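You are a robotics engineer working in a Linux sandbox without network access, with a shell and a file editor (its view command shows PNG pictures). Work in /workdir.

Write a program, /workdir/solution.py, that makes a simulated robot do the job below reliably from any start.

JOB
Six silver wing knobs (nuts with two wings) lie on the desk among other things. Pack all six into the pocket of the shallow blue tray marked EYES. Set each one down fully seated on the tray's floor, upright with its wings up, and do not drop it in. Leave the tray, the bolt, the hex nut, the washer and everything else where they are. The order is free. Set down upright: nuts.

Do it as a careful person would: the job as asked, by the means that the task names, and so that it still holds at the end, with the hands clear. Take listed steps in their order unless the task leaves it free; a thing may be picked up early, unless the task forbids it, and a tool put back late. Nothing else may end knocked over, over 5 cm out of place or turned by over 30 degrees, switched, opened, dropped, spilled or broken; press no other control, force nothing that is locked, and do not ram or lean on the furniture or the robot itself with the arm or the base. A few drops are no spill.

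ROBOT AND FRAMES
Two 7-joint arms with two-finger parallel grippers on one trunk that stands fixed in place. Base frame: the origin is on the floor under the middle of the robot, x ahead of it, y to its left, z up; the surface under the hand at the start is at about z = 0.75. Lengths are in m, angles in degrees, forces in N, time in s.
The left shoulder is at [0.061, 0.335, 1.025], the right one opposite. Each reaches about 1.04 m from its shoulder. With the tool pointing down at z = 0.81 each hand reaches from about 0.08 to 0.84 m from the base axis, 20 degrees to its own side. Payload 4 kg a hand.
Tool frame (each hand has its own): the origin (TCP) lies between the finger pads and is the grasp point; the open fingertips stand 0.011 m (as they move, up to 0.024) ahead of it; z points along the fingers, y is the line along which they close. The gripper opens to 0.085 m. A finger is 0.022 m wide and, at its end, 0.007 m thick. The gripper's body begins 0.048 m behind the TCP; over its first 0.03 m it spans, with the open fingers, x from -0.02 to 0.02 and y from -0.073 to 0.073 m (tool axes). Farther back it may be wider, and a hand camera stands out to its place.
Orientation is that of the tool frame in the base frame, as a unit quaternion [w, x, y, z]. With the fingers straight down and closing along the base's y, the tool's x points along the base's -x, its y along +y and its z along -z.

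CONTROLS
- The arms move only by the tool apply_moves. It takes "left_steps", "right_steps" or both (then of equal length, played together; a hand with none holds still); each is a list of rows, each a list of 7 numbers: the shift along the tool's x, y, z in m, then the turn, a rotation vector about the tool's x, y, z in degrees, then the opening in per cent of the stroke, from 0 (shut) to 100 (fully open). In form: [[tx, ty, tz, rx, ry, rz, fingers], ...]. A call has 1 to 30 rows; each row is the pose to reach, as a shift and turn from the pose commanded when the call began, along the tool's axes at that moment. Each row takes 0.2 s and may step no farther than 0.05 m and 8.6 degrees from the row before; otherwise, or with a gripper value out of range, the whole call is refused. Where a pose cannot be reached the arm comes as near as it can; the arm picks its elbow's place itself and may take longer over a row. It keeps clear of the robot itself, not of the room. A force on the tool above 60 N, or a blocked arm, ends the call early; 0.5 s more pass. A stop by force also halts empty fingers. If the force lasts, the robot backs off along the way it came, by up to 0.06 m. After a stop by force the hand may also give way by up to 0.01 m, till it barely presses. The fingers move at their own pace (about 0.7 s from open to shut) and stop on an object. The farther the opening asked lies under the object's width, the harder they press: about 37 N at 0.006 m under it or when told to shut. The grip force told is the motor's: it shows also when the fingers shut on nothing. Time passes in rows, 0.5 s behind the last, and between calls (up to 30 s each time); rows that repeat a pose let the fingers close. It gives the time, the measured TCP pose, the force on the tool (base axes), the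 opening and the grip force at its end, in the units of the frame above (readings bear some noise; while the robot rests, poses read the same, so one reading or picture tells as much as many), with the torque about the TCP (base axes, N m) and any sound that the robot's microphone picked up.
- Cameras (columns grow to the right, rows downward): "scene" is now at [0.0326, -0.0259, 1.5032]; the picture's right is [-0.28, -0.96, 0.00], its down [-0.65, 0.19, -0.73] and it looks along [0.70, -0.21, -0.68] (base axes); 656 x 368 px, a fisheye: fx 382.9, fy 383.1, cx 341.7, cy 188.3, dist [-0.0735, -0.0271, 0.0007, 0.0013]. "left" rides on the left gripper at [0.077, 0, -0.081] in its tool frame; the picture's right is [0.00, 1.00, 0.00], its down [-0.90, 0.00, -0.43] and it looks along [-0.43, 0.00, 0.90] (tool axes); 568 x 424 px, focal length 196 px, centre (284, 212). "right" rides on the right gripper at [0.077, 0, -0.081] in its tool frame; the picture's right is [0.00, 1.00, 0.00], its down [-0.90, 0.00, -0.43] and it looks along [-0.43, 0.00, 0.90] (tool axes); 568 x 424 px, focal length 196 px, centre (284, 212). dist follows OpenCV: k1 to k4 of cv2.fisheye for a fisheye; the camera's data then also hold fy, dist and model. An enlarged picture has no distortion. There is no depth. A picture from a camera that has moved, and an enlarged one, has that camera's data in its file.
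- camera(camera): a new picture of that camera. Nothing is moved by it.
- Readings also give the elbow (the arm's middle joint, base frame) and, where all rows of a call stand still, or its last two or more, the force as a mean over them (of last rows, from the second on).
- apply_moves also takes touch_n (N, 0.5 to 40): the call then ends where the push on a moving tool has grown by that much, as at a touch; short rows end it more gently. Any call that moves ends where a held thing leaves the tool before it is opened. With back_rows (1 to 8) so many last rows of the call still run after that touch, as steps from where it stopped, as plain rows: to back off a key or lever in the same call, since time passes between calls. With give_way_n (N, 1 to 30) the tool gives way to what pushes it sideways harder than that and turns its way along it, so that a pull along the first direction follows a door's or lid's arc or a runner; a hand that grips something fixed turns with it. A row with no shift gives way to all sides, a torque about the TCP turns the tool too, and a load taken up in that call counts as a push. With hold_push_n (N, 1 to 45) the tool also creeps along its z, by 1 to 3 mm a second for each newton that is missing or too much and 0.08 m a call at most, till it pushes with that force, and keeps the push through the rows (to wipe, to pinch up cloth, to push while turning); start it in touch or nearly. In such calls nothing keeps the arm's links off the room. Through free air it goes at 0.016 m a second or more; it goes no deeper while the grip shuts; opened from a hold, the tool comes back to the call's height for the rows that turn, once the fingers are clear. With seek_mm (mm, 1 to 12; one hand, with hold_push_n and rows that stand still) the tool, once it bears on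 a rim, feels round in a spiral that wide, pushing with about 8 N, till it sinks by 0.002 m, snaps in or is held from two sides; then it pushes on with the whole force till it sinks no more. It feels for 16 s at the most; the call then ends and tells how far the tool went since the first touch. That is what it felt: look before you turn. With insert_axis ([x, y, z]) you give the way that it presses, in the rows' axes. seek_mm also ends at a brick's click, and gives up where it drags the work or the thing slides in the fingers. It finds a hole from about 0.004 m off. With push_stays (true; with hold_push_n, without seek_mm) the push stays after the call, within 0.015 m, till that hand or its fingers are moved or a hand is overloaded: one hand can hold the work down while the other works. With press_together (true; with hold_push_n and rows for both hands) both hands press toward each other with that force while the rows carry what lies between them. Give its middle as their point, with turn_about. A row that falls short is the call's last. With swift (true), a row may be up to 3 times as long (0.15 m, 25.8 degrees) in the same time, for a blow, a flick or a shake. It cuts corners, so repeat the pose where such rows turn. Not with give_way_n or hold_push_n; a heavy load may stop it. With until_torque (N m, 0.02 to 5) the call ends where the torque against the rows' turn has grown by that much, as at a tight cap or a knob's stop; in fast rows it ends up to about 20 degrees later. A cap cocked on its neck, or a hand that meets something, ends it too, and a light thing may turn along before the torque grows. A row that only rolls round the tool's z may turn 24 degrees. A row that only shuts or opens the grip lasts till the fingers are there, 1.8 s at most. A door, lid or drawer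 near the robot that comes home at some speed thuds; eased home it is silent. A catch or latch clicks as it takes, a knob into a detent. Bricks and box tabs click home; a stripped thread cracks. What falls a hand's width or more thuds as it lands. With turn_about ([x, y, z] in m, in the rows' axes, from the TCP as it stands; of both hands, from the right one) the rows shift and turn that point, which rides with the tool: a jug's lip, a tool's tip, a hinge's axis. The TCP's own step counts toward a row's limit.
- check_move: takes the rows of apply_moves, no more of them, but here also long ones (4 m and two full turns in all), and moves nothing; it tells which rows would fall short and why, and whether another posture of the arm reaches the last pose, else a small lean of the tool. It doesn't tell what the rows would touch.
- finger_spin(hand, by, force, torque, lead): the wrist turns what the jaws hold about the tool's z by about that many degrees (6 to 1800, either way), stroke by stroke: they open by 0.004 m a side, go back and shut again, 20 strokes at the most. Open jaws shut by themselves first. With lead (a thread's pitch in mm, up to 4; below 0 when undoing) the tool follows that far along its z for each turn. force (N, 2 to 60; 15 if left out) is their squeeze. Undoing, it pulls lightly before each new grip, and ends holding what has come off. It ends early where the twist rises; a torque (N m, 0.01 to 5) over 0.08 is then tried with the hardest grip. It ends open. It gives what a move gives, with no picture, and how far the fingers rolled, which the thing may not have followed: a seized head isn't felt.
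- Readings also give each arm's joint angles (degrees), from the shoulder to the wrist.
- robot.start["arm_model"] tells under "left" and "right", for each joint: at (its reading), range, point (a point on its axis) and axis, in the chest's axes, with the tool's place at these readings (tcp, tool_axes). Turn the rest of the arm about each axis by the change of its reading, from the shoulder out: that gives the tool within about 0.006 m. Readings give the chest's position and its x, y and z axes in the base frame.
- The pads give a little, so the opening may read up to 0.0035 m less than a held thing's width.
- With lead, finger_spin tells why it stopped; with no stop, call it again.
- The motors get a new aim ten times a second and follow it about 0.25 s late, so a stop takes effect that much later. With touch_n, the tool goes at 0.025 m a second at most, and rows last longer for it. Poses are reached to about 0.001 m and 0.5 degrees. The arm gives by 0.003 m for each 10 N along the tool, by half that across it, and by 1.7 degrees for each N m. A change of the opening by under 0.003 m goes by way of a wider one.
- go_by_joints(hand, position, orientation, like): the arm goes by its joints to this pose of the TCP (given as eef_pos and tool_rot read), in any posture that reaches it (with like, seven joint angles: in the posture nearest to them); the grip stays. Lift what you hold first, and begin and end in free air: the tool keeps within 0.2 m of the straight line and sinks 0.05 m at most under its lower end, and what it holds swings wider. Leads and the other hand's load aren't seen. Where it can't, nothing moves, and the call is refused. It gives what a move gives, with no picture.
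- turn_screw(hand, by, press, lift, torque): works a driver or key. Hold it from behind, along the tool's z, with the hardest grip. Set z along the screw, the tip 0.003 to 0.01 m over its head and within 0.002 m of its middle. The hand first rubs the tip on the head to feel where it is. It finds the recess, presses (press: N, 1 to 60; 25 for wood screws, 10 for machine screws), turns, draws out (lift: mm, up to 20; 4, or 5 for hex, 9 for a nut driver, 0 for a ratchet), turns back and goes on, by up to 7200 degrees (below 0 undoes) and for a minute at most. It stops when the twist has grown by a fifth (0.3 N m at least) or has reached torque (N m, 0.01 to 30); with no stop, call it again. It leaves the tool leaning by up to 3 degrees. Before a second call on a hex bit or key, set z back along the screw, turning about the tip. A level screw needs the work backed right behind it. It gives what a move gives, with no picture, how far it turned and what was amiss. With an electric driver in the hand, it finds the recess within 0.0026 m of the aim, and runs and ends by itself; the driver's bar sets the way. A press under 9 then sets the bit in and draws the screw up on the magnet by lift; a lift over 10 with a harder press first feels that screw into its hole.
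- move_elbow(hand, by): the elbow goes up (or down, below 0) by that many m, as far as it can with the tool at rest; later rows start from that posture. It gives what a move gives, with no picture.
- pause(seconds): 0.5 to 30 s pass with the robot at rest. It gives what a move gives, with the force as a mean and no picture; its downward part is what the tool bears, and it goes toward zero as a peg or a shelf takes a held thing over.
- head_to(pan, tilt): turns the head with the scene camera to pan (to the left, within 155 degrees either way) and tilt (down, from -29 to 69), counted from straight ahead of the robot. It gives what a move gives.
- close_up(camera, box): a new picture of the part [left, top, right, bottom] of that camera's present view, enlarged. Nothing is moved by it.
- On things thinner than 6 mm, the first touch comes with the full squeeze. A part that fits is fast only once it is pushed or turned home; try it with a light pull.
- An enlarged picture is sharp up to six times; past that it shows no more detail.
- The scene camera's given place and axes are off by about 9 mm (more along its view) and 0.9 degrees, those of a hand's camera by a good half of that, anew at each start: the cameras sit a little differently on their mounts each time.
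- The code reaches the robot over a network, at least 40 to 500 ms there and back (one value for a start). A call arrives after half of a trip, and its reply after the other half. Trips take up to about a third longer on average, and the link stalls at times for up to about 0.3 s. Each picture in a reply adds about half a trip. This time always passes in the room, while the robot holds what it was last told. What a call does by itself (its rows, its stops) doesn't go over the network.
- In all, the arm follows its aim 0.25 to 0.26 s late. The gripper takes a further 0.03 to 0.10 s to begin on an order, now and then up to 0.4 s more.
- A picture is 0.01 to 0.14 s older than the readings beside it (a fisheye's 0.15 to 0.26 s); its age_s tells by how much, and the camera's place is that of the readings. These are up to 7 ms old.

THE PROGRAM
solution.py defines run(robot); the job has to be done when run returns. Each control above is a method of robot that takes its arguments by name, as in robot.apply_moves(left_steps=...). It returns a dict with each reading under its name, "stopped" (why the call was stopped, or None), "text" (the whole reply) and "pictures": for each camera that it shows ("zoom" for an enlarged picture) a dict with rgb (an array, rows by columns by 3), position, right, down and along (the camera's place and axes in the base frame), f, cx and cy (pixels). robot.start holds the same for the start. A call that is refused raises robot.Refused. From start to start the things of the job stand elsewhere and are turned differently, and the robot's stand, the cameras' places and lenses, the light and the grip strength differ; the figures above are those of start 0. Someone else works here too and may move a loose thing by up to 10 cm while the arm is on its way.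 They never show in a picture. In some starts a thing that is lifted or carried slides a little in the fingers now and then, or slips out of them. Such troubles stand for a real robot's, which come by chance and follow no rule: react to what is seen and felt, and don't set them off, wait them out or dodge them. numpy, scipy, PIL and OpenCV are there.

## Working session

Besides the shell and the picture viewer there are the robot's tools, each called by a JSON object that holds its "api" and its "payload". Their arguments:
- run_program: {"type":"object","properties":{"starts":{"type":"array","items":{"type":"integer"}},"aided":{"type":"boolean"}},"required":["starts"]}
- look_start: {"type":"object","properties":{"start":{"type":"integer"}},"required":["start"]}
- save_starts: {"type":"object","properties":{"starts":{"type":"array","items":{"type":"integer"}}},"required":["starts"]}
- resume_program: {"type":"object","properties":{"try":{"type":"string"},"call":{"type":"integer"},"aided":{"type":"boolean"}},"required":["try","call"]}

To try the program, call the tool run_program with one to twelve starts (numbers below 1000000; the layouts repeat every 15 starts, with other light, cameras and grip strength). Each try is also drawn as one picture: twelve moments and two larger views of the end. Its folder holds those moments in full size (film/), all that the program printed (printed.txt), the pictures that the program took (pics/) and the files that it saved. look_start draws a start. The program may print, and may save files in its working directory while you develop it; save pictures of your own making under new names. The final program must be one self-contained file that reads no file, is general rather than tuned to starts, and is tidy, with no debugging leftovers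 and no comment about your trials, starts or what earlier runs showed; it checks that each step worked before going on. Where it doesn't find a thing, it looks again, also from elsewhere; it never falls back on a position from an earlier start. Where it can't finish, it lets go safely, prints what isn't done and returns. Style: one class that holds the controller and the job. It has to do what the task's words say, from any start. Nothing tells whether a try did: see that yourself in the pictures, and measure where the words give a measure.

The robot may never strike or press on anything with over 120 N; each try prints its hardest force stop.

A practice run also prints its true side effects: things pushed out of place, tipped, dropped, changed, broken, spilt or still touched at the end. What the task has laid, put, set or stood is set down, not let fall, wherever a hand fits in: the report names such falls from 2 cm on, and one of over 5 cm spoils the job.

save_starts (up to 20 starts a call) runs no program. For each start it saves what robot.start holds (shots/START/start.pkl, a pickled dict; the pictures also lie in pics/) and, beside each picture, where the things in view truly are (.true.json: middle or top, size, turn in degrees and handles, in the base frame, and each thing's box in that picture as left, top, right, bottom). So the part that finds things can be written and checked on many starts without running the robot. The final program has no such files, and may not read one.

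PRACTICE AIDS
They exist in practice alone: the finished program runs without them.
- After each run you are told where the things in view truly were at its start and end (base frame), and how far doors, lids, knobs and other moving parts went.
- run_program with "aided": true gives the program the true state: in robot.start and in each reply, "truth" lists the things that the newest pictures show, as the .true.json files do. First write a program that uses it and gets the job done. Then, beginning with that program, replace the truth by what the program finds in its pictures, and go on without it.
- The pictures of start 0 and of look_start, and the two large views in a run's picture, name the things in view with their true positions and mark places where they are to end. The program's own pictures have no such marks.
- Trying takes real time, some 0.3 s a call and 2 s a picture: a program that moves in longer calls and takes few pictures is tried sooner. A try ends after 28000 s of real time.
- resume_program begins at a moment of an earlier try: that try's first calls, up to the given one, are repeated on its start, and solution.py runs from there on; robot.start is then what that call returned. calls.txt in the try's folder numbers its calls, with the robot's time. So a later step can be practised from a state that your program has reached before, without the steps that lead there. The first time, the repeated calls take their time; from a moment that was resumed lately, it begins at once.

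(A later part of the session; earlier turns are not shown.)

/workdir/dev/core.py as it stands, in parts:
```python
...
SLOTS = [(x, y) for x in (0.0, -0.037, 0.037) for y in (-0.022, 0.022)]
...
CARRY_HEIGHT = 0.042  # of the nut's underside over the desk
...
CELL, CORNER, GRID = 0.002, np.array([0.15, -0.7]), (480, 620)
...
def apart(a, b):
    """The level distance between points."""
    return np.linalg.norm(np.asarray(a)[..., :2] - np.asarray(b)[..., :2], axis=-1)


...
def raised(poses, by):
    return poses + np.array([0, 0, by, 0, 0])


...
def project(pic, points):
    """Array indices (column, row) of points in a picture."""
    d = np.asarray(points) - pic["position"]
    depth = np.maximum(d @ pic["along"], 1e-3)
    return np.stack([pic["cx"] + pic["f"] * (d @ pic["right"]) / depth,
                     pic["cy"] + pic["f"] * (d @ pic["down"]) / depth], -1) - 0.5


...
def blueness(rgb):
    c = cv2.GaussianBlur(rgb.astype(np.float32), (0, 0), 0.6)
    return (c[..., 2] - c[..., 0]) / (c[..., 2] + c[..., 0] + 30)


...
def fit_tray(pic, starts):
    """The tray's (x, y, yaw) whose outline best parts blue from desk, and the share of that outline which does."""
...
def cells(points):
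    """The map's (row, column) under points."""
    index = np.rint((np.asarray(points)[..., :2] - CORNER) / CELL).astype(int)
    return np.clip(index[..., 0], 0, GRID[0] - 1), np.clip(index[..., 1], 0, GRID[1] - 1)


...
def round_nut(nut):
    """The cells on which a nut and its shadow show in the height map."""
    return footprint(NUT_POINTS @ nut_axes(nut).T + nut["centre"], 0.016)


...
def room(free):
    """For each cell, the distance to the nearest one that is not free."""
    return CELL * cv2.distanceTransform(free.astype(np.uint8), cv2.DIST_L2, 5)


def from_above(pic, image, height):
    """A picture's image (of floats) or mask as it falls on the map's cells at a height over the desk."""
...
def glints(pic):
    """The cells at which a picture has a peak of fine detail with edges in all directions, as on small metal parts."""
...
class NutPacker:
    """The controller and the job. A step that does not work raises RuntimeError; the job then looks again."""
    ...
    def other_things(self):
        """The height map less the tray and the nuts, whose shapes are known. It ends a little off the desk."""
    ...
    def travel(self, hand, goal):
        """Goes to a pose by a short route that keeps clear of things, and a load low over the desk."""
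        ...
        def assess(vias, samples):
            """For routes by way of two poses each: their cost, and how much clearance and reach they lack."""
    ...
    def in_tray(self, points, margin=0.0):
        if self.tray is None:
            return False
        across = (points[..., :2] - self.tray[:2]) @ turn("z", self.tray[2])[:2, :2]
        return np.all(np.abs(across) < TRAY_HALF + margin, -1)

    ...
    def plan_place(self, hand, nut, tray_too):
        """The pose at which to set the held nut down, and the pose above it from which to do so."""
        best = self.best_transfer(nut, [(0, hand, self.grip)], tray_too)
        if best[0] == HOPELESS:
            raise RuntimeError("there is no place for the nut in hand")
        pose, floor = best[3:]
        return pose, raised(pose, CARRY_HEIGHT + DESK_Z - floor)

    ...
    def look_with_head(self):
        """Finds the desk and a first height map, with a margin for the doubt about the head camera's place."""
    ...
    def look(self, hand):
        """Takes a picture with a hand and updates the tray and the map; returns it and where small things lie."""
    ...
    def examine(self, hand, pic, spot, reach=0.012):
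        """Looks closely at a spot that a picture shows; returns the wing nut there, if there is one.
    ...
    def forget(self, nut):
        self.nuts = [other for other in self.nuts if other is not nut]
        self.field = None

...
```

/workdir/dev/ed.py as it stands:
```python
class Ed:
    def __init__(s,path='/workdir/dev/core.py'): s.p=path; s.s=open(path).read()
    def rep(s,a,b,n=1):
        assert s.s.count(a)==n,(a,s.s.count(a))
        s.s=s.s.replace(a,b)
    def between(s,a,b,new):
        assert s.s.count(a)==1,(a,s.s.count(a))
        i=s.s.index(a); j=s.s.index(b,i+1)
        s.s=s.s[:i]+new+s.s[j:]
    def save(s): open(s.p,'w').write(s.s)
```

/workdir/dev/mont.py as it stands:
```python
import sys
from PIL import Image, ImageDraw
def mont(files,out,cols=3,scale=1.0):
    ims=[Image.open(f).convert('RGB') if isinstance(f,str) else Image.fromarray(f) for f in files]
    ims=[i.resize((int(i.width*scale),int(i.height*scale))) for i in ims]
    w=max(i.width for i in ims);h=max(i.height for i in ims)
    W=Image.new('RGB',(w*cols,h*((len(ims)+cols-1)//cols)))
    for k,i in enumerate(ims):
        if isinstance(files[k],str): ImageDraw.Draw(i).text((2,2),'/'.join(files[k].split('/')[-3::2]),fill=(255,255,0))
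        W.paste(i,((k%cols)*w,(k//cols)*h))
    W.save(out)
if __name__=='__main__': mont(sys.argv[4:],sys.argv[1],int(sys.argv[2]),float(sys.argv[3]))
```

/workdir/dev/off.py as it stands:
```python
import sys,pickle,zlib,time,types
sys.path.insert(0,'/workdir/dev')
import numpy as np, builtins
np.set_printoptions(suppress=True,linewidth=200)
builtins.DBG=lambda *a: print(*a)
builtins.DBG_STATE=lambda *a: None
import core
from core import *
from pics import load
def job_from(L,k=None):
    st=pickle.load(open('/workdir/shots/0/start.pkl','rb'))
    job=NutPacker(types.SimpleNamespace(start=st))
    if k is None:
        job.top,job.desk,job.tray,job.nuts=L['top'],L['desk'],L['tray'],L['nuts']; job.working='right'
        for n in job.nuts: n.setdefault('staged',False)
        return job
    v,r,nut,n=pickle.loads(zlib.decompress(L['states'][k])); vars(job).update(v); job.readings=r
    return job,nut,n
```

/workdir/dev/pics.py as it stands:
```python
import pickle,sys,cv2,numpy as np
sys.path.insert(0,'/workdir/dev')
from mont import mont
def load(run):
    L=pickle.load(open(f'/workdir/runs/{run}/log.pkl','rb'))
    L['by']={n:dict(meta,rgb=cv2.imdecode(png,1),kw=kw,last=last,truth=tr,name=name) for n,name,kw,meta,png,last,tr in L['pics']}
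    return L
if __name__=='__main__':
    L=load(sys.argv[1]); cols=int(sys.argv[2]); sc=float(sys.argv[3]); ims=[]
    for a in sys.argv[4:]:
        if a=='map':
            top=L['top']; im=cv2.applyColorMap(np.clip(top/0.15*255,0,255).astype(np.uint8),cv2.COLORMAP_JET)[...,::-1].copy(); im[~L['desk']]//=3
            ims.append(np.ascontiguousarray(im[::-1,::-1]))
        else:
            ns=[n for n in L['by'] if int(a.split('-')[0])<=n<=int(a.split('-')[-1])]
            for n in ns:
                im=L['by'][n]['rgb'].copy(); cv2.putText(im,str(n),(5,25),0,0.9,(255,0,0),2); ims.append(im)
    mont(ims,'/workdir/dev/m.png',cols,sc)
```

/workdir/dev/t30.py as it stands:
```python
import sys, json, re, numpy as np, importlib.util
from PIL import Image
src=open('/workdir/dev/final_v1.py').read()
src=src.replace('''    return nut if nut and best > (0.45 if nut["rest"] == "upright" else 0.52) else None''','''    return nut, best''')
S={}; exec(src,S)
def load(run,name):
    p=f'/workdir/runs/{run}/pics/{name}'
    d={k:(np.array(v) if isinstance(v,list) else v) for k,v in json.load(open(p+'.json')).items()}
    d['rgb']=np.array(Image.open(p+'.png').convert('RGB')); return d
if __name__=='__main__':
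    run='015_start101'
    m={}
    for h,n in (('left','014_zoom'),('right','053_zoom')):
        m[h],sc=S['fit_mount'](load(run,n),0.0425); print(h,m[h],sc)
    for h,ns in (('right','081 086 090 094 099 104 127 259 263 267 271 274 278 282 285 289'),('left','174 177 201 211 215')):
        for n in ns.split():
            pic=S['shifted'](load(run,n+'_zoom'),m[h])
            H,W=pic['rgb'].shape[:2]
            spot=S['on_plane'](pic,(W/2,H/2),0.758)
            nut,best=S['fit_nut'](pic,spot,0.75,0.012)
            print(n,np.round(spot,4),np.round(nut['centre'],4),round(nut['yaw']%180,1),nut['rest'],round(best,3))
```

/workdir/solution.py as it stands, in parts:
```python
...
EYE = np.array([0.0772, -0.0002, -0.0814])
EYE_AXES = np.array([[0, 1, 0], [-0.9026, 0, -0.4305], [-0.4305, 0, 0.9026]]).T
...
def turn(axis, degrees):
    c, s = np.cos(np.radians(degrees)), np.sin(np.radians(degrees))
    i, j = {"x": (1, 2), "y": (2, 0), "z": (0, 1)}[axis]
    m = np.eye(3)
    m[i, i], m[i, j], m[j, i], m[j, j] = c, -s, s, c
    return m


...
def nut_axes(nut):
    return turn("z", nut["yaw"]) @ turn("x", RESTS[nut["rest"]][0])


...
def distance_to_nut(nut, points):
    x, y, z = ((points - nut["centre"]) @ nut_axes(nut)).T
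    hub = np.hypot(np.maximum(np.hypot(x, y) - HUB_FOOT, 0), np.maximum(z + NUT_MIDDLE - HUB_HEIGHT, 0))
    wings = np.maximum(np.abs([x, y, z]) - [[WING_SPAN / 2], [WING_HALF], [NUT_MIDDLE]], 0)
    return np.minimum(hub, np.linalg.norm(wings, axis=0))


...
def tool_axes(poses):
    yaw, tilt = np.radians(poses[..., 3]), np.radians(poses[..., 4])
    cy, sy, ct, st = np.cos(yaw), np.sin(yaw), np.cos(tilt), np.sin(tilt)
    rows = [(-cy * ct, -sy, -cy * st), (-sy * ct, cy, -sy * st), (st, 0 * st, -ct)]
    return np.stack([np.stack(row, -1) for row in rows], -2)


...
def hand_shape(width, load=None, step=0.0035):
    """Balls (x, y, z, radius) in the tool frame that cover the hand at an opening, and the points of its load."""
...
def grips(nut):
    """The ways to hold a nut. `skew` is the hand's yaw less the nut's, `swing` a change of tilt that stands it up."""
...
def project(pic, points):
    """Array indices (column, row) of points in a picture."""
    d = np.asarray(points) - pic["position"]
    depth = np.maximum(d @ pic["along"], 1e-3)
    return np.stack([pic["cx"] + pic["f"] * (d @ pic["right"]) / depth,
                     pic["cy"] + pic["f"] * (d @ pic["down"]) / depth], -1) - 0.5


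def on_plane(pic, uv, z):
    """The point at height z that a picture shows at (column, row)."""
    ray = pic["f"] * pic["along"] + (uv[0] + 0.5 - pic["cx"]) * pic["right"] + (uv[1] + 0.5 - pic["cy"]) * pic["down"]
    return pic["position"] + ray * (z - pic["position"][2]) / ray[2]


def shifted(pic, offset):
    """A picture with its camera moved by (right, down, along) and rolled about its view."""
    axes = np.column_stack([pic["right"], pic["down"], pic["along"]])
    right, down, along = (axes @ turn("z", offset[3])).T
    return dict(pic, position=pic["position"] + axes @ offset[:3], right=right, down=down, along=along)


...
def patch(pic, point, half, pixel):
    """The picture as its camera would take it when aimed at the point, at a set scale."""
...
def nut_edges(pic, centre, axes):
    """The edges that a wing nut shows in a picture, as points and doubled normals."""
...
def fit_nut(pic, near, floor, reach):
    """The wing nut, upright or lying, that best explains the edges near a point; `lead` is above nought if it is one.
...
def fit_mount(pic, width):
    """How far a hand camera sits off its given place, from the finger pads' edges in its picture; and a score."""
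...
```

```bash
cd /workdir/dev; cmp ../solution.py final_v2.py && echo restored; cat > t42.py <<'EOF'
from off import *
from t30 import load as loadpic
from mont import mont
builtins.DBG=lambda *a:None
run='017_start113'
m={h:fit_mount(loadpic(run,n),0.0425)[0] for h,n in (('left','009_zoom'),('right','049_zoom'))}; print(m)
nuts=[]
for n in '123 170 192 214 260'.split():
    p=shifted(loadpic(run,n+'_zoom'),m['right']); H,W=p['rgb'].shape[:2]
    nut=fit_nut(p,on_plane(p,(W/2,H/2),0.762),0.754,0.012); nuts.append(nut); print(n,np.round(nut['centre'],4),round(nut['yaw']))
raw=loadpic(run,'274_left'); p=shifted(raw,m['left'])
ax=np.column_stack([raw['right'],raw['down'],raw['along']])@EYE_AXES.T; tcp=raw['position']-ax@EYE
yaw=np.degrees(np.arctan2(-ax[0,1],ax[1,1])); tilt=np.degrees(np.arctan2(ax[2,0],-ax[2,2])); print('hover',tcp,yaw,tilt)
seen=[fit_nut(p,n['centre'],0.754,0.006) for n in nuts]
for n,s in zip(nuts,seen): print('  seen from hover',np.round(1000*(s['centre']-n['centre']),1),round(s['yaw']-n['yaw']),round(s['lead'],2))
g=[g for g in grips(dict(centre=np.array([0,0,0.7596]),yaw=0,rest='upright',floor=0.75)) if g['hold']=='hub' and g['skew']==17 and g['tilt']==24][0]
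print('centre in tool',g['centre'])
for w in (0.0137,0.021):
  for dz in (0.012,0.008,0.004,0):
    pose=np.array([0.5976,-0.046,0.7804+dz,yaw,tilt]); sh=hand_shape(w,step=0.001); pts=pose[:3]+sh[:,:3]@tool_axes(pose).T
    ld=pose[:3]+g['load']@tool_axes(pose).T
    print(w,dz,'hand',[round(1000*float((distance_to_nut(n,pts)-sh[:,3]).min()),1) for n in nuts],'load',[round(1000*float(distance_to_nut(n,ld).min()),1) for n in nuts])
c=tcp+ax@g['centre']; v=patch(p,c,0.03,0.0001); im=v['rgb'].copy()
for q in nut_edges(v,c,turn('z',yaw-17))[0][::2]: cv2.circle(im,(int(q[0]),int(q[1])),1,(255,0,0),-1)
v2=patch(p,np.array([0.581,-0.051,0.76]),0.075,0.00025); im2=v2['rgb'].copy()
for n in nuts:
    for q in nut_edges(v2,n['centre'],nut_axes(n))[0][::2]: cv2.circle(im2,(int(q[0]),int(q[1])),1,(255,0,0),-1)
mont([im,im2],'m.png',2,1)
EOF
python t42.py
```

```text
restored
{'left': array([ 0.00169836, -0.00146405, -0.00106356,  0.11213598]), 'right': array([ 0.00124271,  0.0010472 ,  0.00581266, -0.21083148])}
123 [ 0.5962 -0.0138  0.7636] 14
170 [ 0.5601 -0.0563  0.7636] 14
192 [ 0.5678 -0.0932  0.7636] 15
214 [ 0.6111 -0.0829  0.7636] 14
260 [ 0.5504 -0.0225  0.7636] 15
hover [ 0.60159386 -0.04856231  0.8191281 ] 30.938207890916107 -23.88472740647866
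  seen from hover [1.1 1.4 0. ] 2 0.22
  seen from hover [ 3.1  6.  -4.4] 192 -0.41
  seen from hover [3.1 0.9 0. ] -1 0.34
  seen from hover [3.7 1.1 0. ] 0 0.25
  seen from hover [3.  2.1 0. ] -1 0.34
centre in tool [-0.00332924  0.          0.018447  ]
0.0137 0.012 hand [8.8, 14.0, 26.1, 13.8, 19.0] load [13.9, 11.1, 40.3, 31.1, 31.2]
0.0137 0.008 hand [6.7, 12.4, 22.3, 12.0, 18.5] load [12.7, 11.1, 40.3, 29.8, 31.2]
0.0137 0.004 hand [5.6, 10.8, 18.5, 11.3, 18.2] load [12.6, 11.1, 40.3, 29.0, 31.2]
0.0137 0 hand [2.4, 9.2, 14.8, 11.0, 17.0] load [12.6, 11.1, 40.3, 28.7, 31.2]
0.021 0.012 hand [6.0, 14.7, 25.8, 11.2, 15.6] load [13.9, 11.1, 40.3, 31.1, 31.2]
0.021 0.008 hand [3.8, 13.1, 22.4, 8.8, 15.0] load [12.7, 11.1, 40.3, 29.8, 31.2]
0.021 0.004 hand [2.6, 11.6, 18.6, 7.8, 14.6] load [12.6, 11.1, 40.3, 29.0, 31.2]
0.021 0 hand [1.0, 10.2, 14.9, 7.4, 14.3] load [12.6, 11.1, 40.3, 28.7, 31.2]
```

View /workdir/dev/m.png

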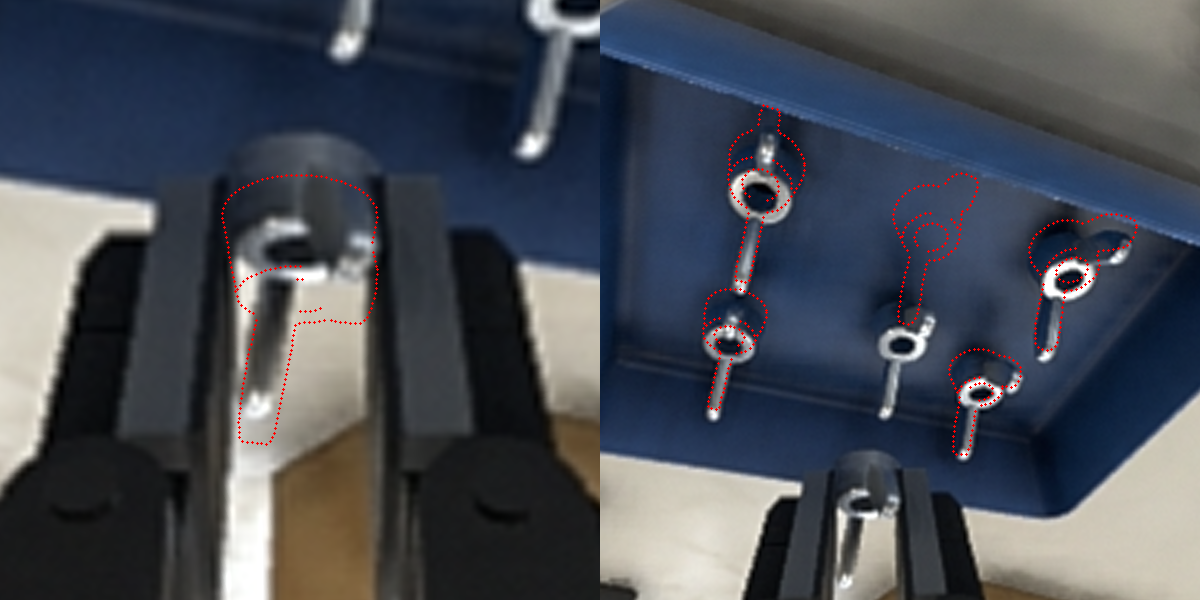

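```bash
cd /workdir/dev; grep -h "set down" ../runs/01[0-6]*/dbg.txt | awk '{print $3,$4}' | python -c "
import sys,numpy as np
v=[l.split() for l in sys.stdin]; x=np.array([float(a) for a,b in v]); print(len(x),sum(b!='True' for a,b in v),np.round(1000*np.percentile(x,[0,1,10,50,90,99,100]),1))"
cat > t43.py <<'EOF'
from off import *
from t30 import load as loadpic
import os
builtins.DBG=lambda *a:None
def mounts_of(run):
    names=sorted(f[:-4] for f in os.listdir(f'../runs/{run}/pics') if f.endswith('.png'))[3:]; m={}
    for i,n in enumerate(names[1:],1):
        if n.endswith('zoom'):
            import json; pic=json.load(open(f'../runs/{run}/pics/{n}.json'))
            if abs(pic['cx']/pic['f']*196-80)<1.5 and abs(pic['cy']/pic['f']*196+3)<1 and len(m)<2:
                h=[k for k in names[i:] if not k.endswith('zoom')][0].split('_')[1]; m[h]=fit_mount(loadpic(run,n),0.0425)[0]
    return names,m
def pose_of(raw):
    ax=np.column_stack([raw['right'],raw['down'],raw['along']])@EYE_AXES.T; tcp=raw['position']-ax@EYE
    return np.r_[tcp,np.degrees(np.arctan2(-ax[0,1],ax[1,1])),np.degrees(np.arctan2(ax[2,0],-ax[2,2]))]
if __name__=='__main__':
  for run,tray in (('017_start101',(0.596,-0.114,165)),('017_start114',(0.644,0.064,94))):
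    names,m=mounts_of(run); print(run)
    for i,n in enumerate(names):
        if n.endswith('zoom'): continue
        raw=loadpic(run,n); p=shifted(raw,m[n.split('_')[1]]); pose=pose_of(raw)
        t,s=fit_tray(p,[tray]) if apart(pose,tray)<0.12 else (tray,0)
        print(' ',n,np.round(pose,3), (np.round(t,4),round(float(s),2)) if s>0.45 else '')
EOF
python t43.py | cut -c1-130
```

```text
168 0 [-1.5 -1.2 -0.8  0.1  0.9  1.7  2.5]
017_start101
  016_left [  0.395  -0.229   0.863 -29.795  -0.069] 
  028_left [ 0.543  0.062  0.99  14.851 -0.246] 
  041_left [  0.587  -0.001   0.988 105.07   -0.1  ] (array([  0.5947,  -0.1137, 165.1373]), 0.99)
  059_right [  0.563   0.102   0.892 -90.189  23.94 ] 
  072_right [   0.419   -0.503    0.957 -119.8     23.958] 
  076_right [  0.497  -0.236   0.968 150.053  11.908] 
  080_right [  0.501  -0.399   0.839  -7.331 -30.913] 
  092_right [  0.414   0.162   0.82  -16.686 -23.792] 
  101_right [  0.496   0.14    0.887 -14.796  -0.192] 
  105_right [  0.59   -0.27    0.84  -20.474  -9.656] 
  115_right [  0.418  -0.197   0.822 -42.917 -17.187] 
  124_right [  0.475  -0.255   0.889 -44.895  -0.046] 
  128_right [   0.419   -0.2      0.836 -151.879   -0.215] 
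  138_right [   0.605   -0.092    0.817 -104.84     0.049] (array([  0.5961,  -0.1143, 164.9312]), 0.53)
  146_right [   0.585   -0.166    0.888 -105.034    0.051] (array([  0.5962,  -0.1122, 164.69  ]), 0.92)
  150_right [  0.436  -0.083   0.834 -69.702  -0.128] 
  160_right [   0.592   -0.134    0.818 -104.91     0.477] (array([  0.5954,  -0.1132, 164.9144]), 0.77)
  169_right [   0.57    -0.209    0.888 -104.892    0.01 ] (array([  0.5954,  -0.1124, 165.9878]), 0.59)
  175_left [  0.647   0.014   0.838  60.689 -17.386] 
  185_left [  0.566  -0.085   0.82   74.852 -16.753] (array([  0.595 ,  -0.1124, 165.1143]), 0.58)
  193_left [ 0.587 -0.006  0.886 75.09  -0.274] (array([  0.5974,  -0.1134, 165.2416]), 0.84)
  197_left [  0.597   0.169   0.838 133.63    9.937] 
  207_left [ 0.555 -0.123  0.819 74.841 10.066] (array([  0.597 ,  -0.1103, 165.6927]), 0.5)
  215_left [ 0.573 -0.051  0.888 75.249  0.087] (array([  0.5973,  -0.1132, 165.223 ]), 1.0)
  220_right [  0.416   0.159   0.835 -88.797   0.031] 
  231_right [   0.629   -0.145    0.819 -104.442    0.277] (array([  0.598 ,  -0.1139, 164.9563]), 0.73)
  239_right [   0.573   -0.2      0.889 -135.138   -0.241] (array([  0.6009,  -0.1122, 164.6768]), 0.65)
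  242_right [   0.441    0.038    0.834 -176.221    0.046] 
  252_right [   0.64    -0.101    0.817 -104.81     0.31 ] (array([  0.5992,  -0.1152, 163.9472]), 0.51)
  261_right [   0.599   -0.17     0.89  -119.967    0.425] (array([  0.5999,  -0.1131, 164.623 ]), 0.92)
  264_right [   0.562   -0.18     0.888 -120.001   -0.095] (array([  0.6008,  -0.1131, 164.489 ]), 0.77)
017_start114
  011_left [ 0.417 -0.226  0.862 30.198  0.228] 
  021_left [  0.46    0.212   0.989 104.785  -0.059] 
  031_left [  0.456   0.069   0.936 165.142  24.141] 
  049_right [  0.52   -0.11    0.877 -89.948  11.802] 
  053_right [  0.439  -0.243   0.987 120.27   -0.236] 
  056_right [  0.556  -0.09    0.965 120.157  11.873] 
  059_right [  0.452  -0.318   0.838 145.306  10.293] 
  078_right [ 0.443 -0.344  0.905 75.012  0.   ] 
  082_right [  0.451  -0.317   0.836 145.145   9.87 ] 
  100_right [  0.445  -0.294   0.905 -75.031   0.254] 
  103_right [   0.46    -0.106    0.834 -140.653    0.074] 
  121_right [  0.436  -0.092   0.906 -30.052  -0.082] 
  124_right [   0.459   -0.106    0.837 -141.133    9.966] 
  134_right [   0.625    0.025    0.815 -176.29     0.108] (array([ 0.6426,  0.063 , 94.0772]), 0.87)
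  143_right [  0.545   0.024   0.888 179.765  -0.29 ] (array([ 0.6429,  0.0632, 94.0976]), 0.99)
  147_right [  0.564  -0.082   0.836 173.033   9.883] 
  157_right [   0.618    0.06     0.817 -175.963   10.175] (array([ 0.6431,  0.0631, 94.004 ]), 0.9)
  165_right [  0.544   0.062   0.887 179.788  -0.115] (array([ 0.6431,  0.0635, 93.9807]), 0.99)
  169_right [   0.513   -0.022    0.835 -125.583   -0.167] 
  179_right [   0.664    0.028    0.818 -175.59    10.548] (array([ 0.6412,  0.0623, 94.4253]), 0.59)
  188_right [   0.589    0.027    0.888 -179.651   -0.013] (array([ 0.6431,  0.0629, 94.1143]), 1.0)
  191_right [   0.419    0.143    0.837 -134.773    9.692] 
  201_right [   0.616    0.097    0.817 -175.642    9.883] (array([ 0.6436,  0.0632, 94.0622]), 0.91)
  209_right [   0.541    0.097    0.888 -179.931   -0.172] (array([ 0.6435,  0.0637, 94.0455]), 1.0)
  214_left [ 0.57   0.286  0.836 53.572 -9.882] 
  224_left [  0.665   0.066   0.82    4.445 -10.248] (array([ 0.646 ,  0.0645, 94.1451]), 0.58)
  234_left [   0.599    0.026    0.889 -149.668   -0.164] (array([ 0.6452,  0.0637, 94.1333]), 1.0)
  238_right [  0.45   -0.319   0.838 -35.78  -23.803] 
  249_right [  0.662   0.101   0.82    4.088 -24.365] (array([ 0.645 ,  0.0639, 94.0078]), 0.6)
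  258_right [   0.639    0.001    0.869 -104.609   11.842] (array([ 0.6442,  0.0626, 93.8427]), 0.97)
  261_right [   0.625   -0.013    0.887 -104.94    -0.259] (array([ 0.6443,  0.0629, 93.9124]), 1.0)
```

```bash
cd /workdir/dev; cat > t44.py <<'EOF'
from t43 import *
from mont import mont
import json
class Fake:
    Refused=KeyError
    def __init__(s,run): s.run=run; s.start=pickle.load(open('/workdir/shots/0/start.pkl','rb')); s.next=None
    def head_to(s,**k): return s.start
    def close_up(s,**k): return dict(pictures=dict(zoom=loadpic(s.run,s.next)))
    def camera(s,camera): return dict(pictures={camera:loadpic(s.run,s.next)})
def rebuild(run,upto):
    names,m=mounts_of(run); r=Fake(run); job=NutPacker(r); job.mounts=m
    r.next=names[0]; job.look_with_head()
    for n in names[1:]:
        if int(n[:3])>upto: break
        if not n.endswith('zoom'): r.next=n; hand=n.split('_')[1]; pic,_=job.look(hand); job.working=hand
        elif 'hand' in dir():
            z=shifted(loadpic(run,n),m[hand]); H,W=z['rgb'].shape[:2]
            if np.linalg.norm(z['position']-pic['position'])<0.002:
                r.next=n; job.examine(hand,pic,on_plane(z,(W/2,H/2),0.758))
    return job
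def mapimg(top,desk):
    im=cv2.applyColorMap(np.clip(top/0.2*255,0,255).astype(np.uint8),cv2.COLORMAP_JET)[...,::-1].copy(); im[~desk]//=3
    return np.ascontiguousarray(im[::-1,::-1])
if __name__=='__main__':
    job=rebuild('017_start114',104); job.robot=None; pickle.dump(job,open('j114.pkl','wb'))
    print(job.tray,[np.round(n['centre'],3) for n in job.nuts])
    mont([mapimg(job.other_things(),job.desk),loadpic('017_start114','056_right')['rgb']],'m.png',2,1.2)
EOF
python t44.py; awk '{printf "%s %s %s | ", $1,$2,substr($4,1,4)} END {print ""}' ../runs/017_start114/calls.txt | cut -c600-1900
```

```text
[ 0.64450689  0.06437543 94.29653775] [array([ 0.453, -0.321,  0.76 ]), array([ 0.566, -0.083,  0.76 ]), array([0.421, 0.145, 0.76 ]), array([0.57 , 0.288, 0.76 ]), array([ 0.513, -0.021,  0.76 ]), array([ 0.46 , -0.105,  0.76 ])]
me | 42 100.9 appl | 43 101.4 came | 44 107.6 appl | 45 108.0 came | 46 109.3 clos | 47 112.2 appl | 48 113.8 appl | 49 115.5 appl | 50 117.5 appl | 51 118.9 appl | 52 120.9 appl | 53 138.9 appl | 54 140.5 appl | 55 142.5 appl | 56 144.6 appl | 57 145.9 appl | 58 148.3 appl | 59 151.9 appl | 60 152.3 came | 61 153.6 clos | 62 157.8 appl | 63 158.3 came | 64 159.5 clos | 65 162.3 appl | 66 163.9 appl | 67 165.7 appl | 68 167.8 appl | 69 169.2 appl | 70 171.3 appl | 71 185.0 appl | 72 186.6 appl | 73 188.6 appl | 74 190.6 appl | 75 192.0 appl | 76 194.3 appl | 77 200.7 appl | 78 201.2 came | 79 202.2 clos | 80 206.5 appl | 81 207.0 came | 82 208.2 clos | 83 210.8 appl | 84 212.4 appl | 85 214.2 appl | 86 216.4 appl | 87 218.1 appl | 88 220.1 appl | 89 235.5 appl | 90 237.1 appl | 91 239.0 appl | 92 241.0 appl | 93 242.5 appl | 94 244.9 appl | 95 249.5 appl | 96 249.9 came | 97 251.4 clos | 98 257.1 appl | 99 257.6 came | 100 258.9 clos |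 101 262.1 appl | 102 263.7 appl | 103 265.4 appl | 104 267.4 appl | 105 268.8 appl | 106 270.8 appl | 107 277.1 appl | 108 277.5 came | 109 280.2 appl | 110 281.8 appl | 111 283.8 appl | 112 285.8 appl | 113 287.6 appl | 114 289.8 appl | 115 291.6 appl | 116 292.1 came | 117 293.5 clos | 118 297.0 appl | 119 297.4 came | 120 298.9 clos | 121 301.9 a
```

View /workdir/dev/m.png

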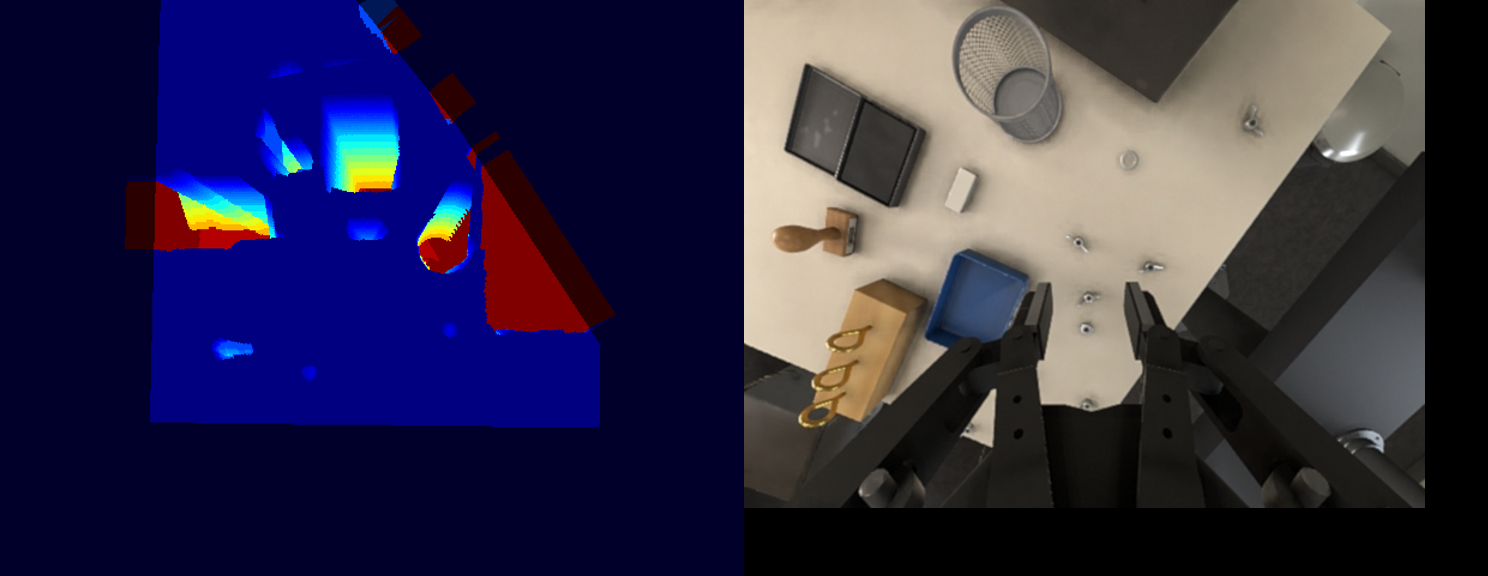

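```bash
cd /workdir/dev; cat > t45.py <<'EOF'
from t43 import *
import copy
job0=pickle.load(open('j114.pkl','rb'))
def attempt(k,yaw,tilt,dz,seed,verbose=False):
    job=copy.deepcopy(job0); job.random=np.random.default_rng(seed); hand='right'; nut=job.nuts[k]; job.target=nut
    g=[g for g in grips(nut) if g['hold']=='hub' and g['skew']==0 and g['tilt']==tilt][0]
    g['pose']=g['poses'][np.abs(g['poses'][:,3]-yaw).argmin()]; job.grip=g; job.openings[hand]=0
    job.readings=dict(job.readings,right_grip_width=0.0137); job.top[round_nut(nut)]=0; job.forget(nut)
    start=raised(g['pose'],CARRY_HEIGHT+dz); job.pose=lambda h:start; got=[]; job.move=lambda h,*c,step=0: got.append(c)
    pose,above=job.plan_place(hand,nut,True)
    try: job.travel(hand,above); return 'ok',np.round(start,3),np.round(np.array(got[0]),3).tolist()
    except RuntimeError as e: return str(e),np.round(start,3),np.round(above,3)
if __name__=='__main__':
  for k,yaw,tilt in ((5,219,0),(0,145,10)):
    for dz in (0,-0.002,-0.004):
        for seed in (0,1): print(k,dz,*attempt(k,yaw,tilt,dz,seed))
EOF
time python t45.py
```

```text
5 0 ok [  0.46   -0.105   0.817 217.593   0.   ] [[0.508, -0.061, 0.817, 208.649, -0.581], [0.571, -0.009, 0.817, 194.805, -0.35], [0.625, 0.026, 0.817, 184.297, 0.0]]
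5 0 ok [  0.46   -0.105   0.817 217.593   0.   ] [[0.498, -0.068, 0.817, 206.042, 0.24], [0.568, -0.009, 0.817, 194.133, -1.067], [0.625, 0.026, 0.817, 184.297, 0.0]]
5 -0.002 ok [  0.46   -0.105   0.815 217.593   0.   ] [[0.508, -0.061, 0.815, 208.649, -0.581], [0.571, -0.009, 0.815, 194.805, -0.35], [0.625, 0.026, 0.817, 184.297, 0.0]]
5 -0.002 ok [  0.46   -0.105   0.815 217.593   0.   ] [[0.524, -0.058, 0.815, 200.043, 2.282], [0.558, -0.012, 0.816, 187.598, -0.429], [0.625, 0.026, 0.817, 184.297, 0.0]]
5 -0.004 ok [  0.46   -0.105   0.813 217.593   0.   ] [[0.521, -0.058, 0.813, 205.372, -1.132], [0.566, -0.007, 0.816, 190.96, 0.791], [0.625, 0.026, 0.817, 184.297, 0.0]]
5 -0.004 ok [  0.46   -0.105   0.813 217.593   0.   ] [[0.524, -0.058, 0.813, 200.043, 2.282], [0.558, -0.012, 0.815, 187.598, -0.429], [0.625, 0.026, 0.817, 184.297, 0.0]]
0 0 ok [  0.452  -0.32    0.819 144.224  10.   ] [[0.44, -0.253, 0.819, 137.911, 17.525], [0.512, -0.069, 0.819, 163.434, 20.925], [0.621, 0.063, 0.819, 184.297, 10.0]]
0 0 ok [  0.452  -0.32    0.819 144.224  10.   ] [[0.464, -0.21, 0.819, 150.056, 16.251], [0.572, 0.024, 0.819, 179.375, 10.524], [0.621, 0.063, 0.819, 184.297, 10.0]]
0 -0.002 ok [  0.452  -0.32    0.817 144.224  10.   ] [[0.44, -0.253, 0.817, 137.911, 17.525], [0.512, -0.069, 0.817, 163.434, 20.925], [0.621, 0.063, 0.819, 184.297, 10.0]]
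0 -0.002 ok [  0.452  -0.32    0.817 144.224  10.   ] [[0.451, -0.211, 0.817, 145.75, 15.111], [0.568, 0.026, 0.817, 183.187, 12.291], [0.621, 0.063, 0.819, 184.297, 10.0]]
0 -0.004 ok [  0.452  -0.32    0.815 144.224  10.   ] [[0.44, -0.258, 0.815, 140.21, 17.09], [0.53, -0.045, 0.815, 174.945, 20.713], [0.621, 0.063, 0.819, 184.297, 10.0]]
0 -0.004 ok [  0.452  -0.32    0.815 144.224  10.   ] [[0.474, -0.201, 0.815, 145.016, 25.105], [0.563, 0.032, 0.815, 182.242, 11.059], [0.621, 0.063, 0.819, 184.297, 10.0]]
real	0m32.952s
user	0m36.752s
sys	0m2.458s
```

```bash
cd /workdir; cat > solution.py <<'EOF'
def run(robot):
    s=robot.start
    for k in ('time_s','stopped','right_eef_pos','right_tool_rot','right_grip_width','right_joint angles'): print(k,s.get(k))
    r=robot.camera(camera='right')
    print(r['right_eef_pos'])
    for t in r.get('truth',[]):
        if t['name'] in ('wing nut','eye tray'): print({k:v for k,v in t.items() if k not in('box','size')})
EOF
```

```text
(no output)
```

{"api": "resume_program", "payload": {"try": "017_start114", "call": 52, "aided": true}}

```text
start 114: the program crashed; ended at 118 s after 1 calls; force stops 0; side effects: wing nut is still touched; picture: runs/021_start114/film.png
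truly, at the start (base frame, m): wing nut middle [0.57, 0.287, 0.76], turned 53.0 degrees; eye tray middle [0.644, 0.064, 0.766], turned -86.0 degrees; wing nut middle [0.42, 0.145, 0.76], turned 45.0 degrees; wing nut middle [0.512, -0.021, 0.76], turned -126.0 degrees; wing nut middle [0.46, -0.104, 0.76], turned -143.0 degrees; wing nut middle [0.453, -0.319, 0.76], turned -36.0 degrees; wing nut middle [0.565, -0.085, 0.76], turned -8.0 degrees; vision computer power button middle [0.563, -0.398, 0.977], slid to -0.0 (shut 0.0, open 0.002); bolt middle [0.53, 0.15, 0.759], turned -90.0 degrees; brass screw eye middle [0.75, 0.26, 0.804], turned -90.0 degrees; brass screw eye middle [0.75, 0.2, 0.804], turned -90.0 degrees; brass screw eye middle [0.75, 0.14, 0.804], turned -90.0 degrees; test block middle [0.75, 0.2, 0.772], turned -90.0 degrees; washer middle [0.56, -0.21, 0.751], turned -90.0 degrees; nut middle [0.49, 0.025, 0.754], turned -90.0 degrees; vision computer middle [0.752, -0.36, 0.934], turned -90.0 degrees
truly, at the end (base frame, m): wing nut middle [0.57, 0.287, 0.76], turned 53.0 degrees; eye tray middle [0.644, 0.064, 0.766], turned -86.0 degrees; wing nut middle [0.42, 0.145, 0.76], turned 45.0 degrees; wing nut middle [0.512, -0.021, 0.76], turned -126.0 degrees; wing nut middle [0.46, -0.104, 0.76], turned -143.0 degrees; wing nut middle [0.453, -0.32, 0.801], turned -36.0 degrees; wing nut middle [0.565, -0.085, 0.76], turned -8.0 degrees; washer middle [0.56, -0.21, 0.751], turned -90.0 degrees; capture button middle [0.375, 0.68, 0.784], slid to -0.0 (shut 0.0, open 0.002); pen pot middle [0.7, -0.2, 0.799], turned -90.0 degrees; vision computer middle [0.752, -0.36, 0.934], turned -90.0 degrees; nut middle [0.49, 0.025, 0.754], turned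 -90.0 degrees; eraser middle [0.73, -0.07, 0.756], turned -90.0 degrees; bolt middle [0.53, 0.15, 0.759], turned -90.0 degrees
truly, parts that move: vision computer power button slides from 0 (shut) to 2 (open) mm: -0 at the start, -0 to -0 on the way, -0 at the end; capture button slides from 0 (shut) to 2 (open) mm: -0 at the start, -0 to -0 on the way, -0 at the end
time_s 116.8
stopped None
right_eef_pos [0.4511, -0.3176, 0.8191]
right_tool_rot [0.028, 0.949, -0.303, 0.084]
right_grip_width 0.0123
right_joint angles [10.4, 27.6, 4.4, 123.0, 12.7, 22.6, -53.5]
Traceback (most recent call last):
  File "solution.py", line 5, in run
    print(r['right_eef_pos'])
          ~^^^^^^^^^^^^^^^^^
KeyError: 'right_eef_pos'
```

```bash
cd /workdir; cp dev/final_v2.py solution.py; cat dev/tail.py
```

```text
# ---- dev harness
import time as _time, pickle as _pickle, traceback as _tb
np.set_printoptions(suppress=True, linewidth=200)
_LOG = open("dbg.txt", "w")
def DBG(*a):
    print(*a, file=_LOG, flush=True)
_STATES = []
def DBG_STATE(job, nut):
    import copy, zlib
    _STATES.append(zlib.compress(_pickle.dumps(({k: v for k, v in vars(job).items() if k not in ("robot", "field", "readings", "views")}, {k: v for k, v in job.readings.items() if k not in ("pictures", "truth")}, nut, job.robot.n))))
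class _Proxy:
    def __init__(s, r):
        s.r = r; s.start = r.start; s.Refused = r.Refused; s.n = 0; s.pics = []; s.truth = {}; s.last = r.start; s.known = []; s.poses = []
    def __getattr__(s, name):
        f = getattr(s.r, name)
        def call(**kw):
            s.n += 1
            rep = f(**kw)
            h = "left" if "left_steps" in kw or kw.get("hand") == "left" else "right"
            if "time_s" in rep and name not in ("camera", "close_up"):
                s.last = rep
                DBG("#%d %s %s t=%.1f rows=%s p=%s w=%.4f F=%s j=%s %s" % (s.n, name, h, rep["time_s"], len(kw.get(h + "_steps", [])), rep[h + "_eef_pos"], rep[h + "_grip_width"], rep[h + "_contact_force"], np.round(rep[h + "_joint angles"]).astype(int), ("e=%s " % np.round(rep[h + "_elbow"], 2)) + (rep["stopped"] or "")))
                s.poses.append((s.n, h, rep[h + "_eef_pos"], rep[h + "_tool_rot"], rep[h + "_elbow"], rep[h + "_grip_width"], rep[h + "_joint angles"]))
                extra = [l for l in rep["text"].splitlines() if "sound" in l.lower() or "heard" in l.lower()]
                if extra: DBG("   SOUND", extra)
            else:
                DBG("#%d %s %s" % (s.n, name, kw))
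                for pic in rep.get("pictures", {}).values():
                    s.pics.append((s.n, name, kw, {k: v for k, v in pic.items() if k != "rgb"}, cv2.imencode(".png", pic["rgb"])[1], {k: v for k, v in s.last.items() if k not in ("pictures", "text", "truth", "arm_model")}, rep.get("truth")))
            now = [(t["name"][:8], *np.round(t["centre"], 4).tolist(), round(t.get("yaw", 0)), round(t.get("tilt", 0))) for t in rep.get("truth") or [] if t["name"] in ("wing nut", "eye tray")]
            new = [t for t in now if t not in s.known]
            if new: DBG("        TRUTH", *new)
            s.known += new
            return rep
        return call
def run(robot):
    p = _Proxy(robot); job = NutPacker(p); t0 = _time.time()
    try:
        job.run()
    except Exception:
        DBG(_tb.format_exc()); print(_tb.format_exc()[-600:])
    finally:
        DBG("real %.0f cpu %.0f" % (_time.time() - t0, _time.process_time()))
        _pickle.dump(dict(poses=p.poses, states=_STATES, pics=p.pics, top=job.top, desk=job.desk, nuts=job.nuts, tray=job.tray, mounts=job.mounts), open("log.pkl", "wb"))
```

```bash
cd /workdir/dev; python - <<'EOF'
from ed import Ed
e=Ed()
e.rep('''            _, clearance, lack = assess(vias[None], 60)
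''','''            _, clearance, lack = assess(vias[None], 60)
            DBG("      route", attempt, np.round(clearance, 4), np.round(lack, 2), np.round(vias, 3).tolist()) if lack and attempt else None
''')
e.save()
EOF
cat > t46.py <<'EOF'
from t43 import *
from t44 import rebuild
import copy
cv2.setNumThreads(1)
from multiprocessing import Pool
J={0:rebuild('017_start114',60),5:pickle.load(open('j114.pkl','rb'))}; J[0].robot=None
def attempt(a):
    k,yaw,tilt,seed=a; log=[]; builtins.DBG=lambda *a: log.append(' '.join(map(str,a)))
    job=copy.deepcopy(J[k]); job.random=np.random.default_rng(seed); hand='right'; nut=job.nuts[k]; job.target=nut
    g=[g for g in grips(nut) if g['hold']=='hub' and g['skew']==0 and g['tilt']==tilt][0]
    g['pose']=g['poses'][np.abs(g['poses'][:,3]-yaw).argmin()]; job.grip=g; job.openings[hand]=0
    job.readings=dict(job.readings,right_grip_width=0.0123); job.top[round_nut(nut)]=0; job.forget(nut)
    start=raised(g['pose'],CARRY_HEIGHT)+job.random.normal(size=5)*(.0007,.0007,.001,.3,.3); job.pose=lambda h:start; got=[]; job.move=lambda h,*c,step=0: got.append(c)
    pose,above=job.plan_place(hand,nut,True)
    try: job.travel(hand,above); return 'ok',log
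    except RuntimeError as e: return 'FAIL',log
for k,yaw,tilt in ((5,219,0),(5,219,10),(0,145,10)):
    R=Pool(2).map(attempt,[(k,yaw,tilt,s) for s in range(12)])
    print(k,tilt,[(r[0],sum('route' in l for l in r[1])) for r in R])
    for l in max(R,key=lambda r:len(r[1]))[1]: print(l[:220])
EOF
time OMP_NUM_THREADS=1 python t46.py
```

```text
5 0 [('ok', 0), ('ok', 0), ('ok', 0), ('ok', 0), ('ok', 0), ('ok', 0), ('ok', 0), ('ok', 0), ('ok', 0), ('ok', 0), ('ok', 0), ('ok', 0)]
  plan [ 0.4598 -0.1051  0.7596] 38 upright right hub [  0.46   -0.105   0.775 217.593   0.   ] skew 0 open 0.028 -> [  0.625   0.026   0.779 184.297   0.   ] toll 0.0 pick 0.00 place 0.46
   travel right [  0.46   -0.105   0.818 217.625  -0.161] [  0.625   0.026   0.817 184.297   0.   ] [[0.52, -0.06, 0.82, 204.86, 0.64], [0.57, -0.01, 0.82, 191.27, -2.29]] clear [0.011] [0.107 0.016] 1
5 10 [('ok', 0), ('ok', 0), ('ok', 0), ('ok', 0), ('ok', 0), ('ok', 0), ('ok', 0), ('ok', 0), ('ok', 0), ('ok', 0), ('ok', 0), ('ok', 0)]
  plan [ 0.4598 -0.1051  0.7596] 38 upright right hub [  0.458  -0.106   0.777 217.593  10.   ] skew 0 open 0.028 -> [  0.621   0.063   0.781 184.297  10.   ] toll 0.0 pick 0.00 place 0.46
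   travel right [  0.458  -0.106   0.82  217.625   9.839] [  0.621   0.063   0.819 184.297  10.   ] straight clear [0.007] [0.107 0.007] 0
0 10 [('ok', 0), ('ok', 0), ('ok', 0), ('ok', 0), ('ok', 0), ('ok', 0), ('ok', 0), ('ok', 0), ('ok', 0), ('ok', 0), ('ok', 0), ('ok', 0)]
  plan [ 0.4518 -0.3193  0.7596] 145 upright right hub [  0.45   -0.318   0.777 144.687  10.   ] skew 0 open 0.028 -> [  0.621   0.063   0.781 184.297  10.   ] toll 0.0 pick 0.00 place 0.46
   travel right [  0.45   -0.318   0.82  144.719   9.839] [  0.621   0.063   0.819 184.297  10.   ] [[0.45, -0.21, 0.82, 134.83, 14.76], [0.56, 0.0, 0.82, 163.54, 16.9]] clear [0.007] [0.023 0.007] 1
real	1m15.275s
user	1m40.813s
sys	0m6.372s
```

```bash
cd /workdir/dev; cat > t47.py <<'EOF'
from off import *
from mont import mont
import os
cv2.setNumThreads(1); builtins.DBG=lambda *a:None
from multiprocessing import Pool
def one(run):
    L=load(run); out=[]
    for n,p in L['by'].items():
        if p['name']!='camera' or not p['truth']: continue
        h=p['kw']['camera']; last=p['last']; tcp=np.array(last[h+'_eef_pos'])
        N=[t for t in p['truth'] if t['name']=='wing nut']; tr=[t for t in p['truth'] if t['name']=='eye tray']
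        held=[t for t in N if t['centre'][2]>0.785]
        if not held or not tr or apart(tr[0]['centre'],tcp)>0.07: continue
        pic=shifted(p,L['mounts'][h]); tray=np.array([*tr[0]['centre'][:2],tr[0]['yaw']])
        job=types.SimpleNamespace(tray=tray); inside=lambda q,m=0: NutPacker.in_tray(job,np.asarray(q),m)
        blue=blueness(pic['rgb'])>0.15; rm=room(from_above(pic,blue,0.013))
        peaks=CORNER+CELL*np.argwhere(glints(pic)); peaks=peaks[inside(peaks)]
        stand=[t for t in N if t not in held and inside(t['centre'])]
        def open_(c): return inside(on_plane(pic,project(pic,np.r_[c[:2],0.763]),0.782),-0.008)
        nuts=[(float(rm[cells(np.array(t['centre'])+d)]),bool(open_(t['centre']))) for t in stand for d in ((0,0,0),(.003,0,0),(-.003,0,0),(0,.003,0),(0,-.003,0))]
        slots=np.array(SLOTS)@turn('z',tray[2])[:2,:2].T+tray[:2]
        empty=[(float(rm[cells(s)]),bool(open_(s)),float(apart(s,held[0]['centre']))) for s in slots if all(apart(s,t['centre'])>0.02 for t in stand)]
        rec=[(float(apart(peaks,t['centre']).min()) if len(peaks) else 9,float(apart(t['centre'],held[0]['centre']))) for t in stand]
        un=[]
        for s in peaks:
            if all(apart(s,t['centre'])>0.008 for t in stand):
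                f=fit_nut(pic,s,0.754,0.012); d=min([apart(f['centre'],t['centre']) for t in stand]+[9])
                un.append((float(f['lead']),float(d),f['rest'],run,n,s))
        out.append((nuts,empty,rec,un))
    return out
runs=[r for r in sorted(os.listdir('../runs')) if r[:3] in ('010','011','012','016') and os.path.exists(f'../runs/{r}/log.pkl')]
R=sum(Pool(2).map(one,runs,1),[]); pickle.dump(R,open('t47.pkl','wb'))
print(len(R),'hovers')
n=np.array(sum((r[0] for r in R),[])); print('nut room open',np.histogram(1000*n[n[:,1]>0,0],[0,1,3,4.1,5,6.1,8,100])[0],'not open',np.histogram(1000*n[n[:,1]==0,0],[0,1,3,4.1,5,6.1,8,100])[0])
e=np.array(sum((r[1] for r in R),[])); 
for nm,m in (('target',e[:,2]<0.012),('others',e[:,2]>=0.012)): print('empty',nm,np.histogram(1000*(e[:,0]*e[:,1])[m],[0,1,3,4.1,5,6.1,8,100])[0])
c=np.array(sum((r[2] for r in R),[])); print('glint dist',np.histogram(1000*c[:,0],[0,3,5,8,12,16,20,1e5])[0])
u=sum((r[3] for r in R),[]); print('unexplained',len(u),'true fits',sum(x[1]<0.006 and x[0]>0 for x in u)); print(sorted([x for x in u if x[1]>=0.006],key=lambda x:-x[0])[:8])
EOF
time OMP_NUM_THREADS=1 python t47.py
```

```text
150 hovers
nut room open [1184  646    0    0    0    0    0] not open [4 5 3 2 1 0 0]
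empty target [18 10  3  3  8  9 99]
empty others [ 39  16   9   4  11   8 294]
glint dist [141 125  77  13   3   1   9]
unexplained 223 true fits 9
[(0.25990362979581777, 0.03126370837826518, 'upright', '016_start75', 171, array([ 0.63 , -0.054])), (0.1607426002180274, 0.045152960308506435, 'upright', '010_start56', 113, array([ 0.588, -0.14 ])), (0.0850308835055879, 0.041665402409321, 'upright', '010_start55', 129, array([ 0.76 , -0.026])), (0.059365003426132434, 9.0, 'upright', '011_start69', 52, array([0.618, 0.07 ])), (0.053657248092767895, 0.029697623371551924, 'upright', '010_start55', 212, array([ 0.798, -0.002])), (0.044635760080970865, 0.04121735759889643, 'upright', '011_start69', 114, array([0.61 , 0.094])), (0.04247798408810094, 9.0, 'upright', '011_start69', 54, array([0.61 , 0.062])), (0.03361927659603314, 0.021644862768825705, 'upright', '011_start69', 94, array([0.658, 0.022]))]
real	3m10.201s
user	6m4.586s
sys	0m2.170s
```

```bash
cd /workdir/dev; cat > t48.py <<'EOF'
from off import *
from mont import mont
builtins.DBG=lambda *a:None
R=pickle.load(open('t47.pkl','rb')); u=sorted([x for r in R for x in r[3] if x[1]>=0.006 and x[0]>-0.04],key=lambda x:-x[0]); ims=[]; C={}
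print(len(u))
for lead,d,rest,run,n,s in u[:15]:
    L=C.get(run) or C.setdefault(run,load(run)); p=L['by'][n]; pic=shifted(p,L['mounts'][p['kw']['camera']])
    f=fit_nut(pic,s,0.754,0.012); v=patch(pic,f['centre'],0.035,0.00025); im=v['rgb'].copy()
    held=[t for t in p['truth'] if t['name']=='wing nut' and t['centre'][2]>0.785][0]
    g=on_plane(pic,project(pic,np.array(held['centre'])),0.7636)
    for q in nut_edges(v,f['centre'],nut_axes(f))[0][::2]: cv2.circle(im,(int(q[0]),int(q[1])),1,(255,0,0),-1)
    cv2.putText(im,'%s#%d %.2f g%d s%d'%(run[-2:],n,lead,1000*apart(g,f['centre']),1000*apart(g,s)),(2,14),0,0.5,(255,255,0),1); ims.append(im)
mont(ims,'m.png',5,1)
EOF
python t48.py
```

```text
32
```

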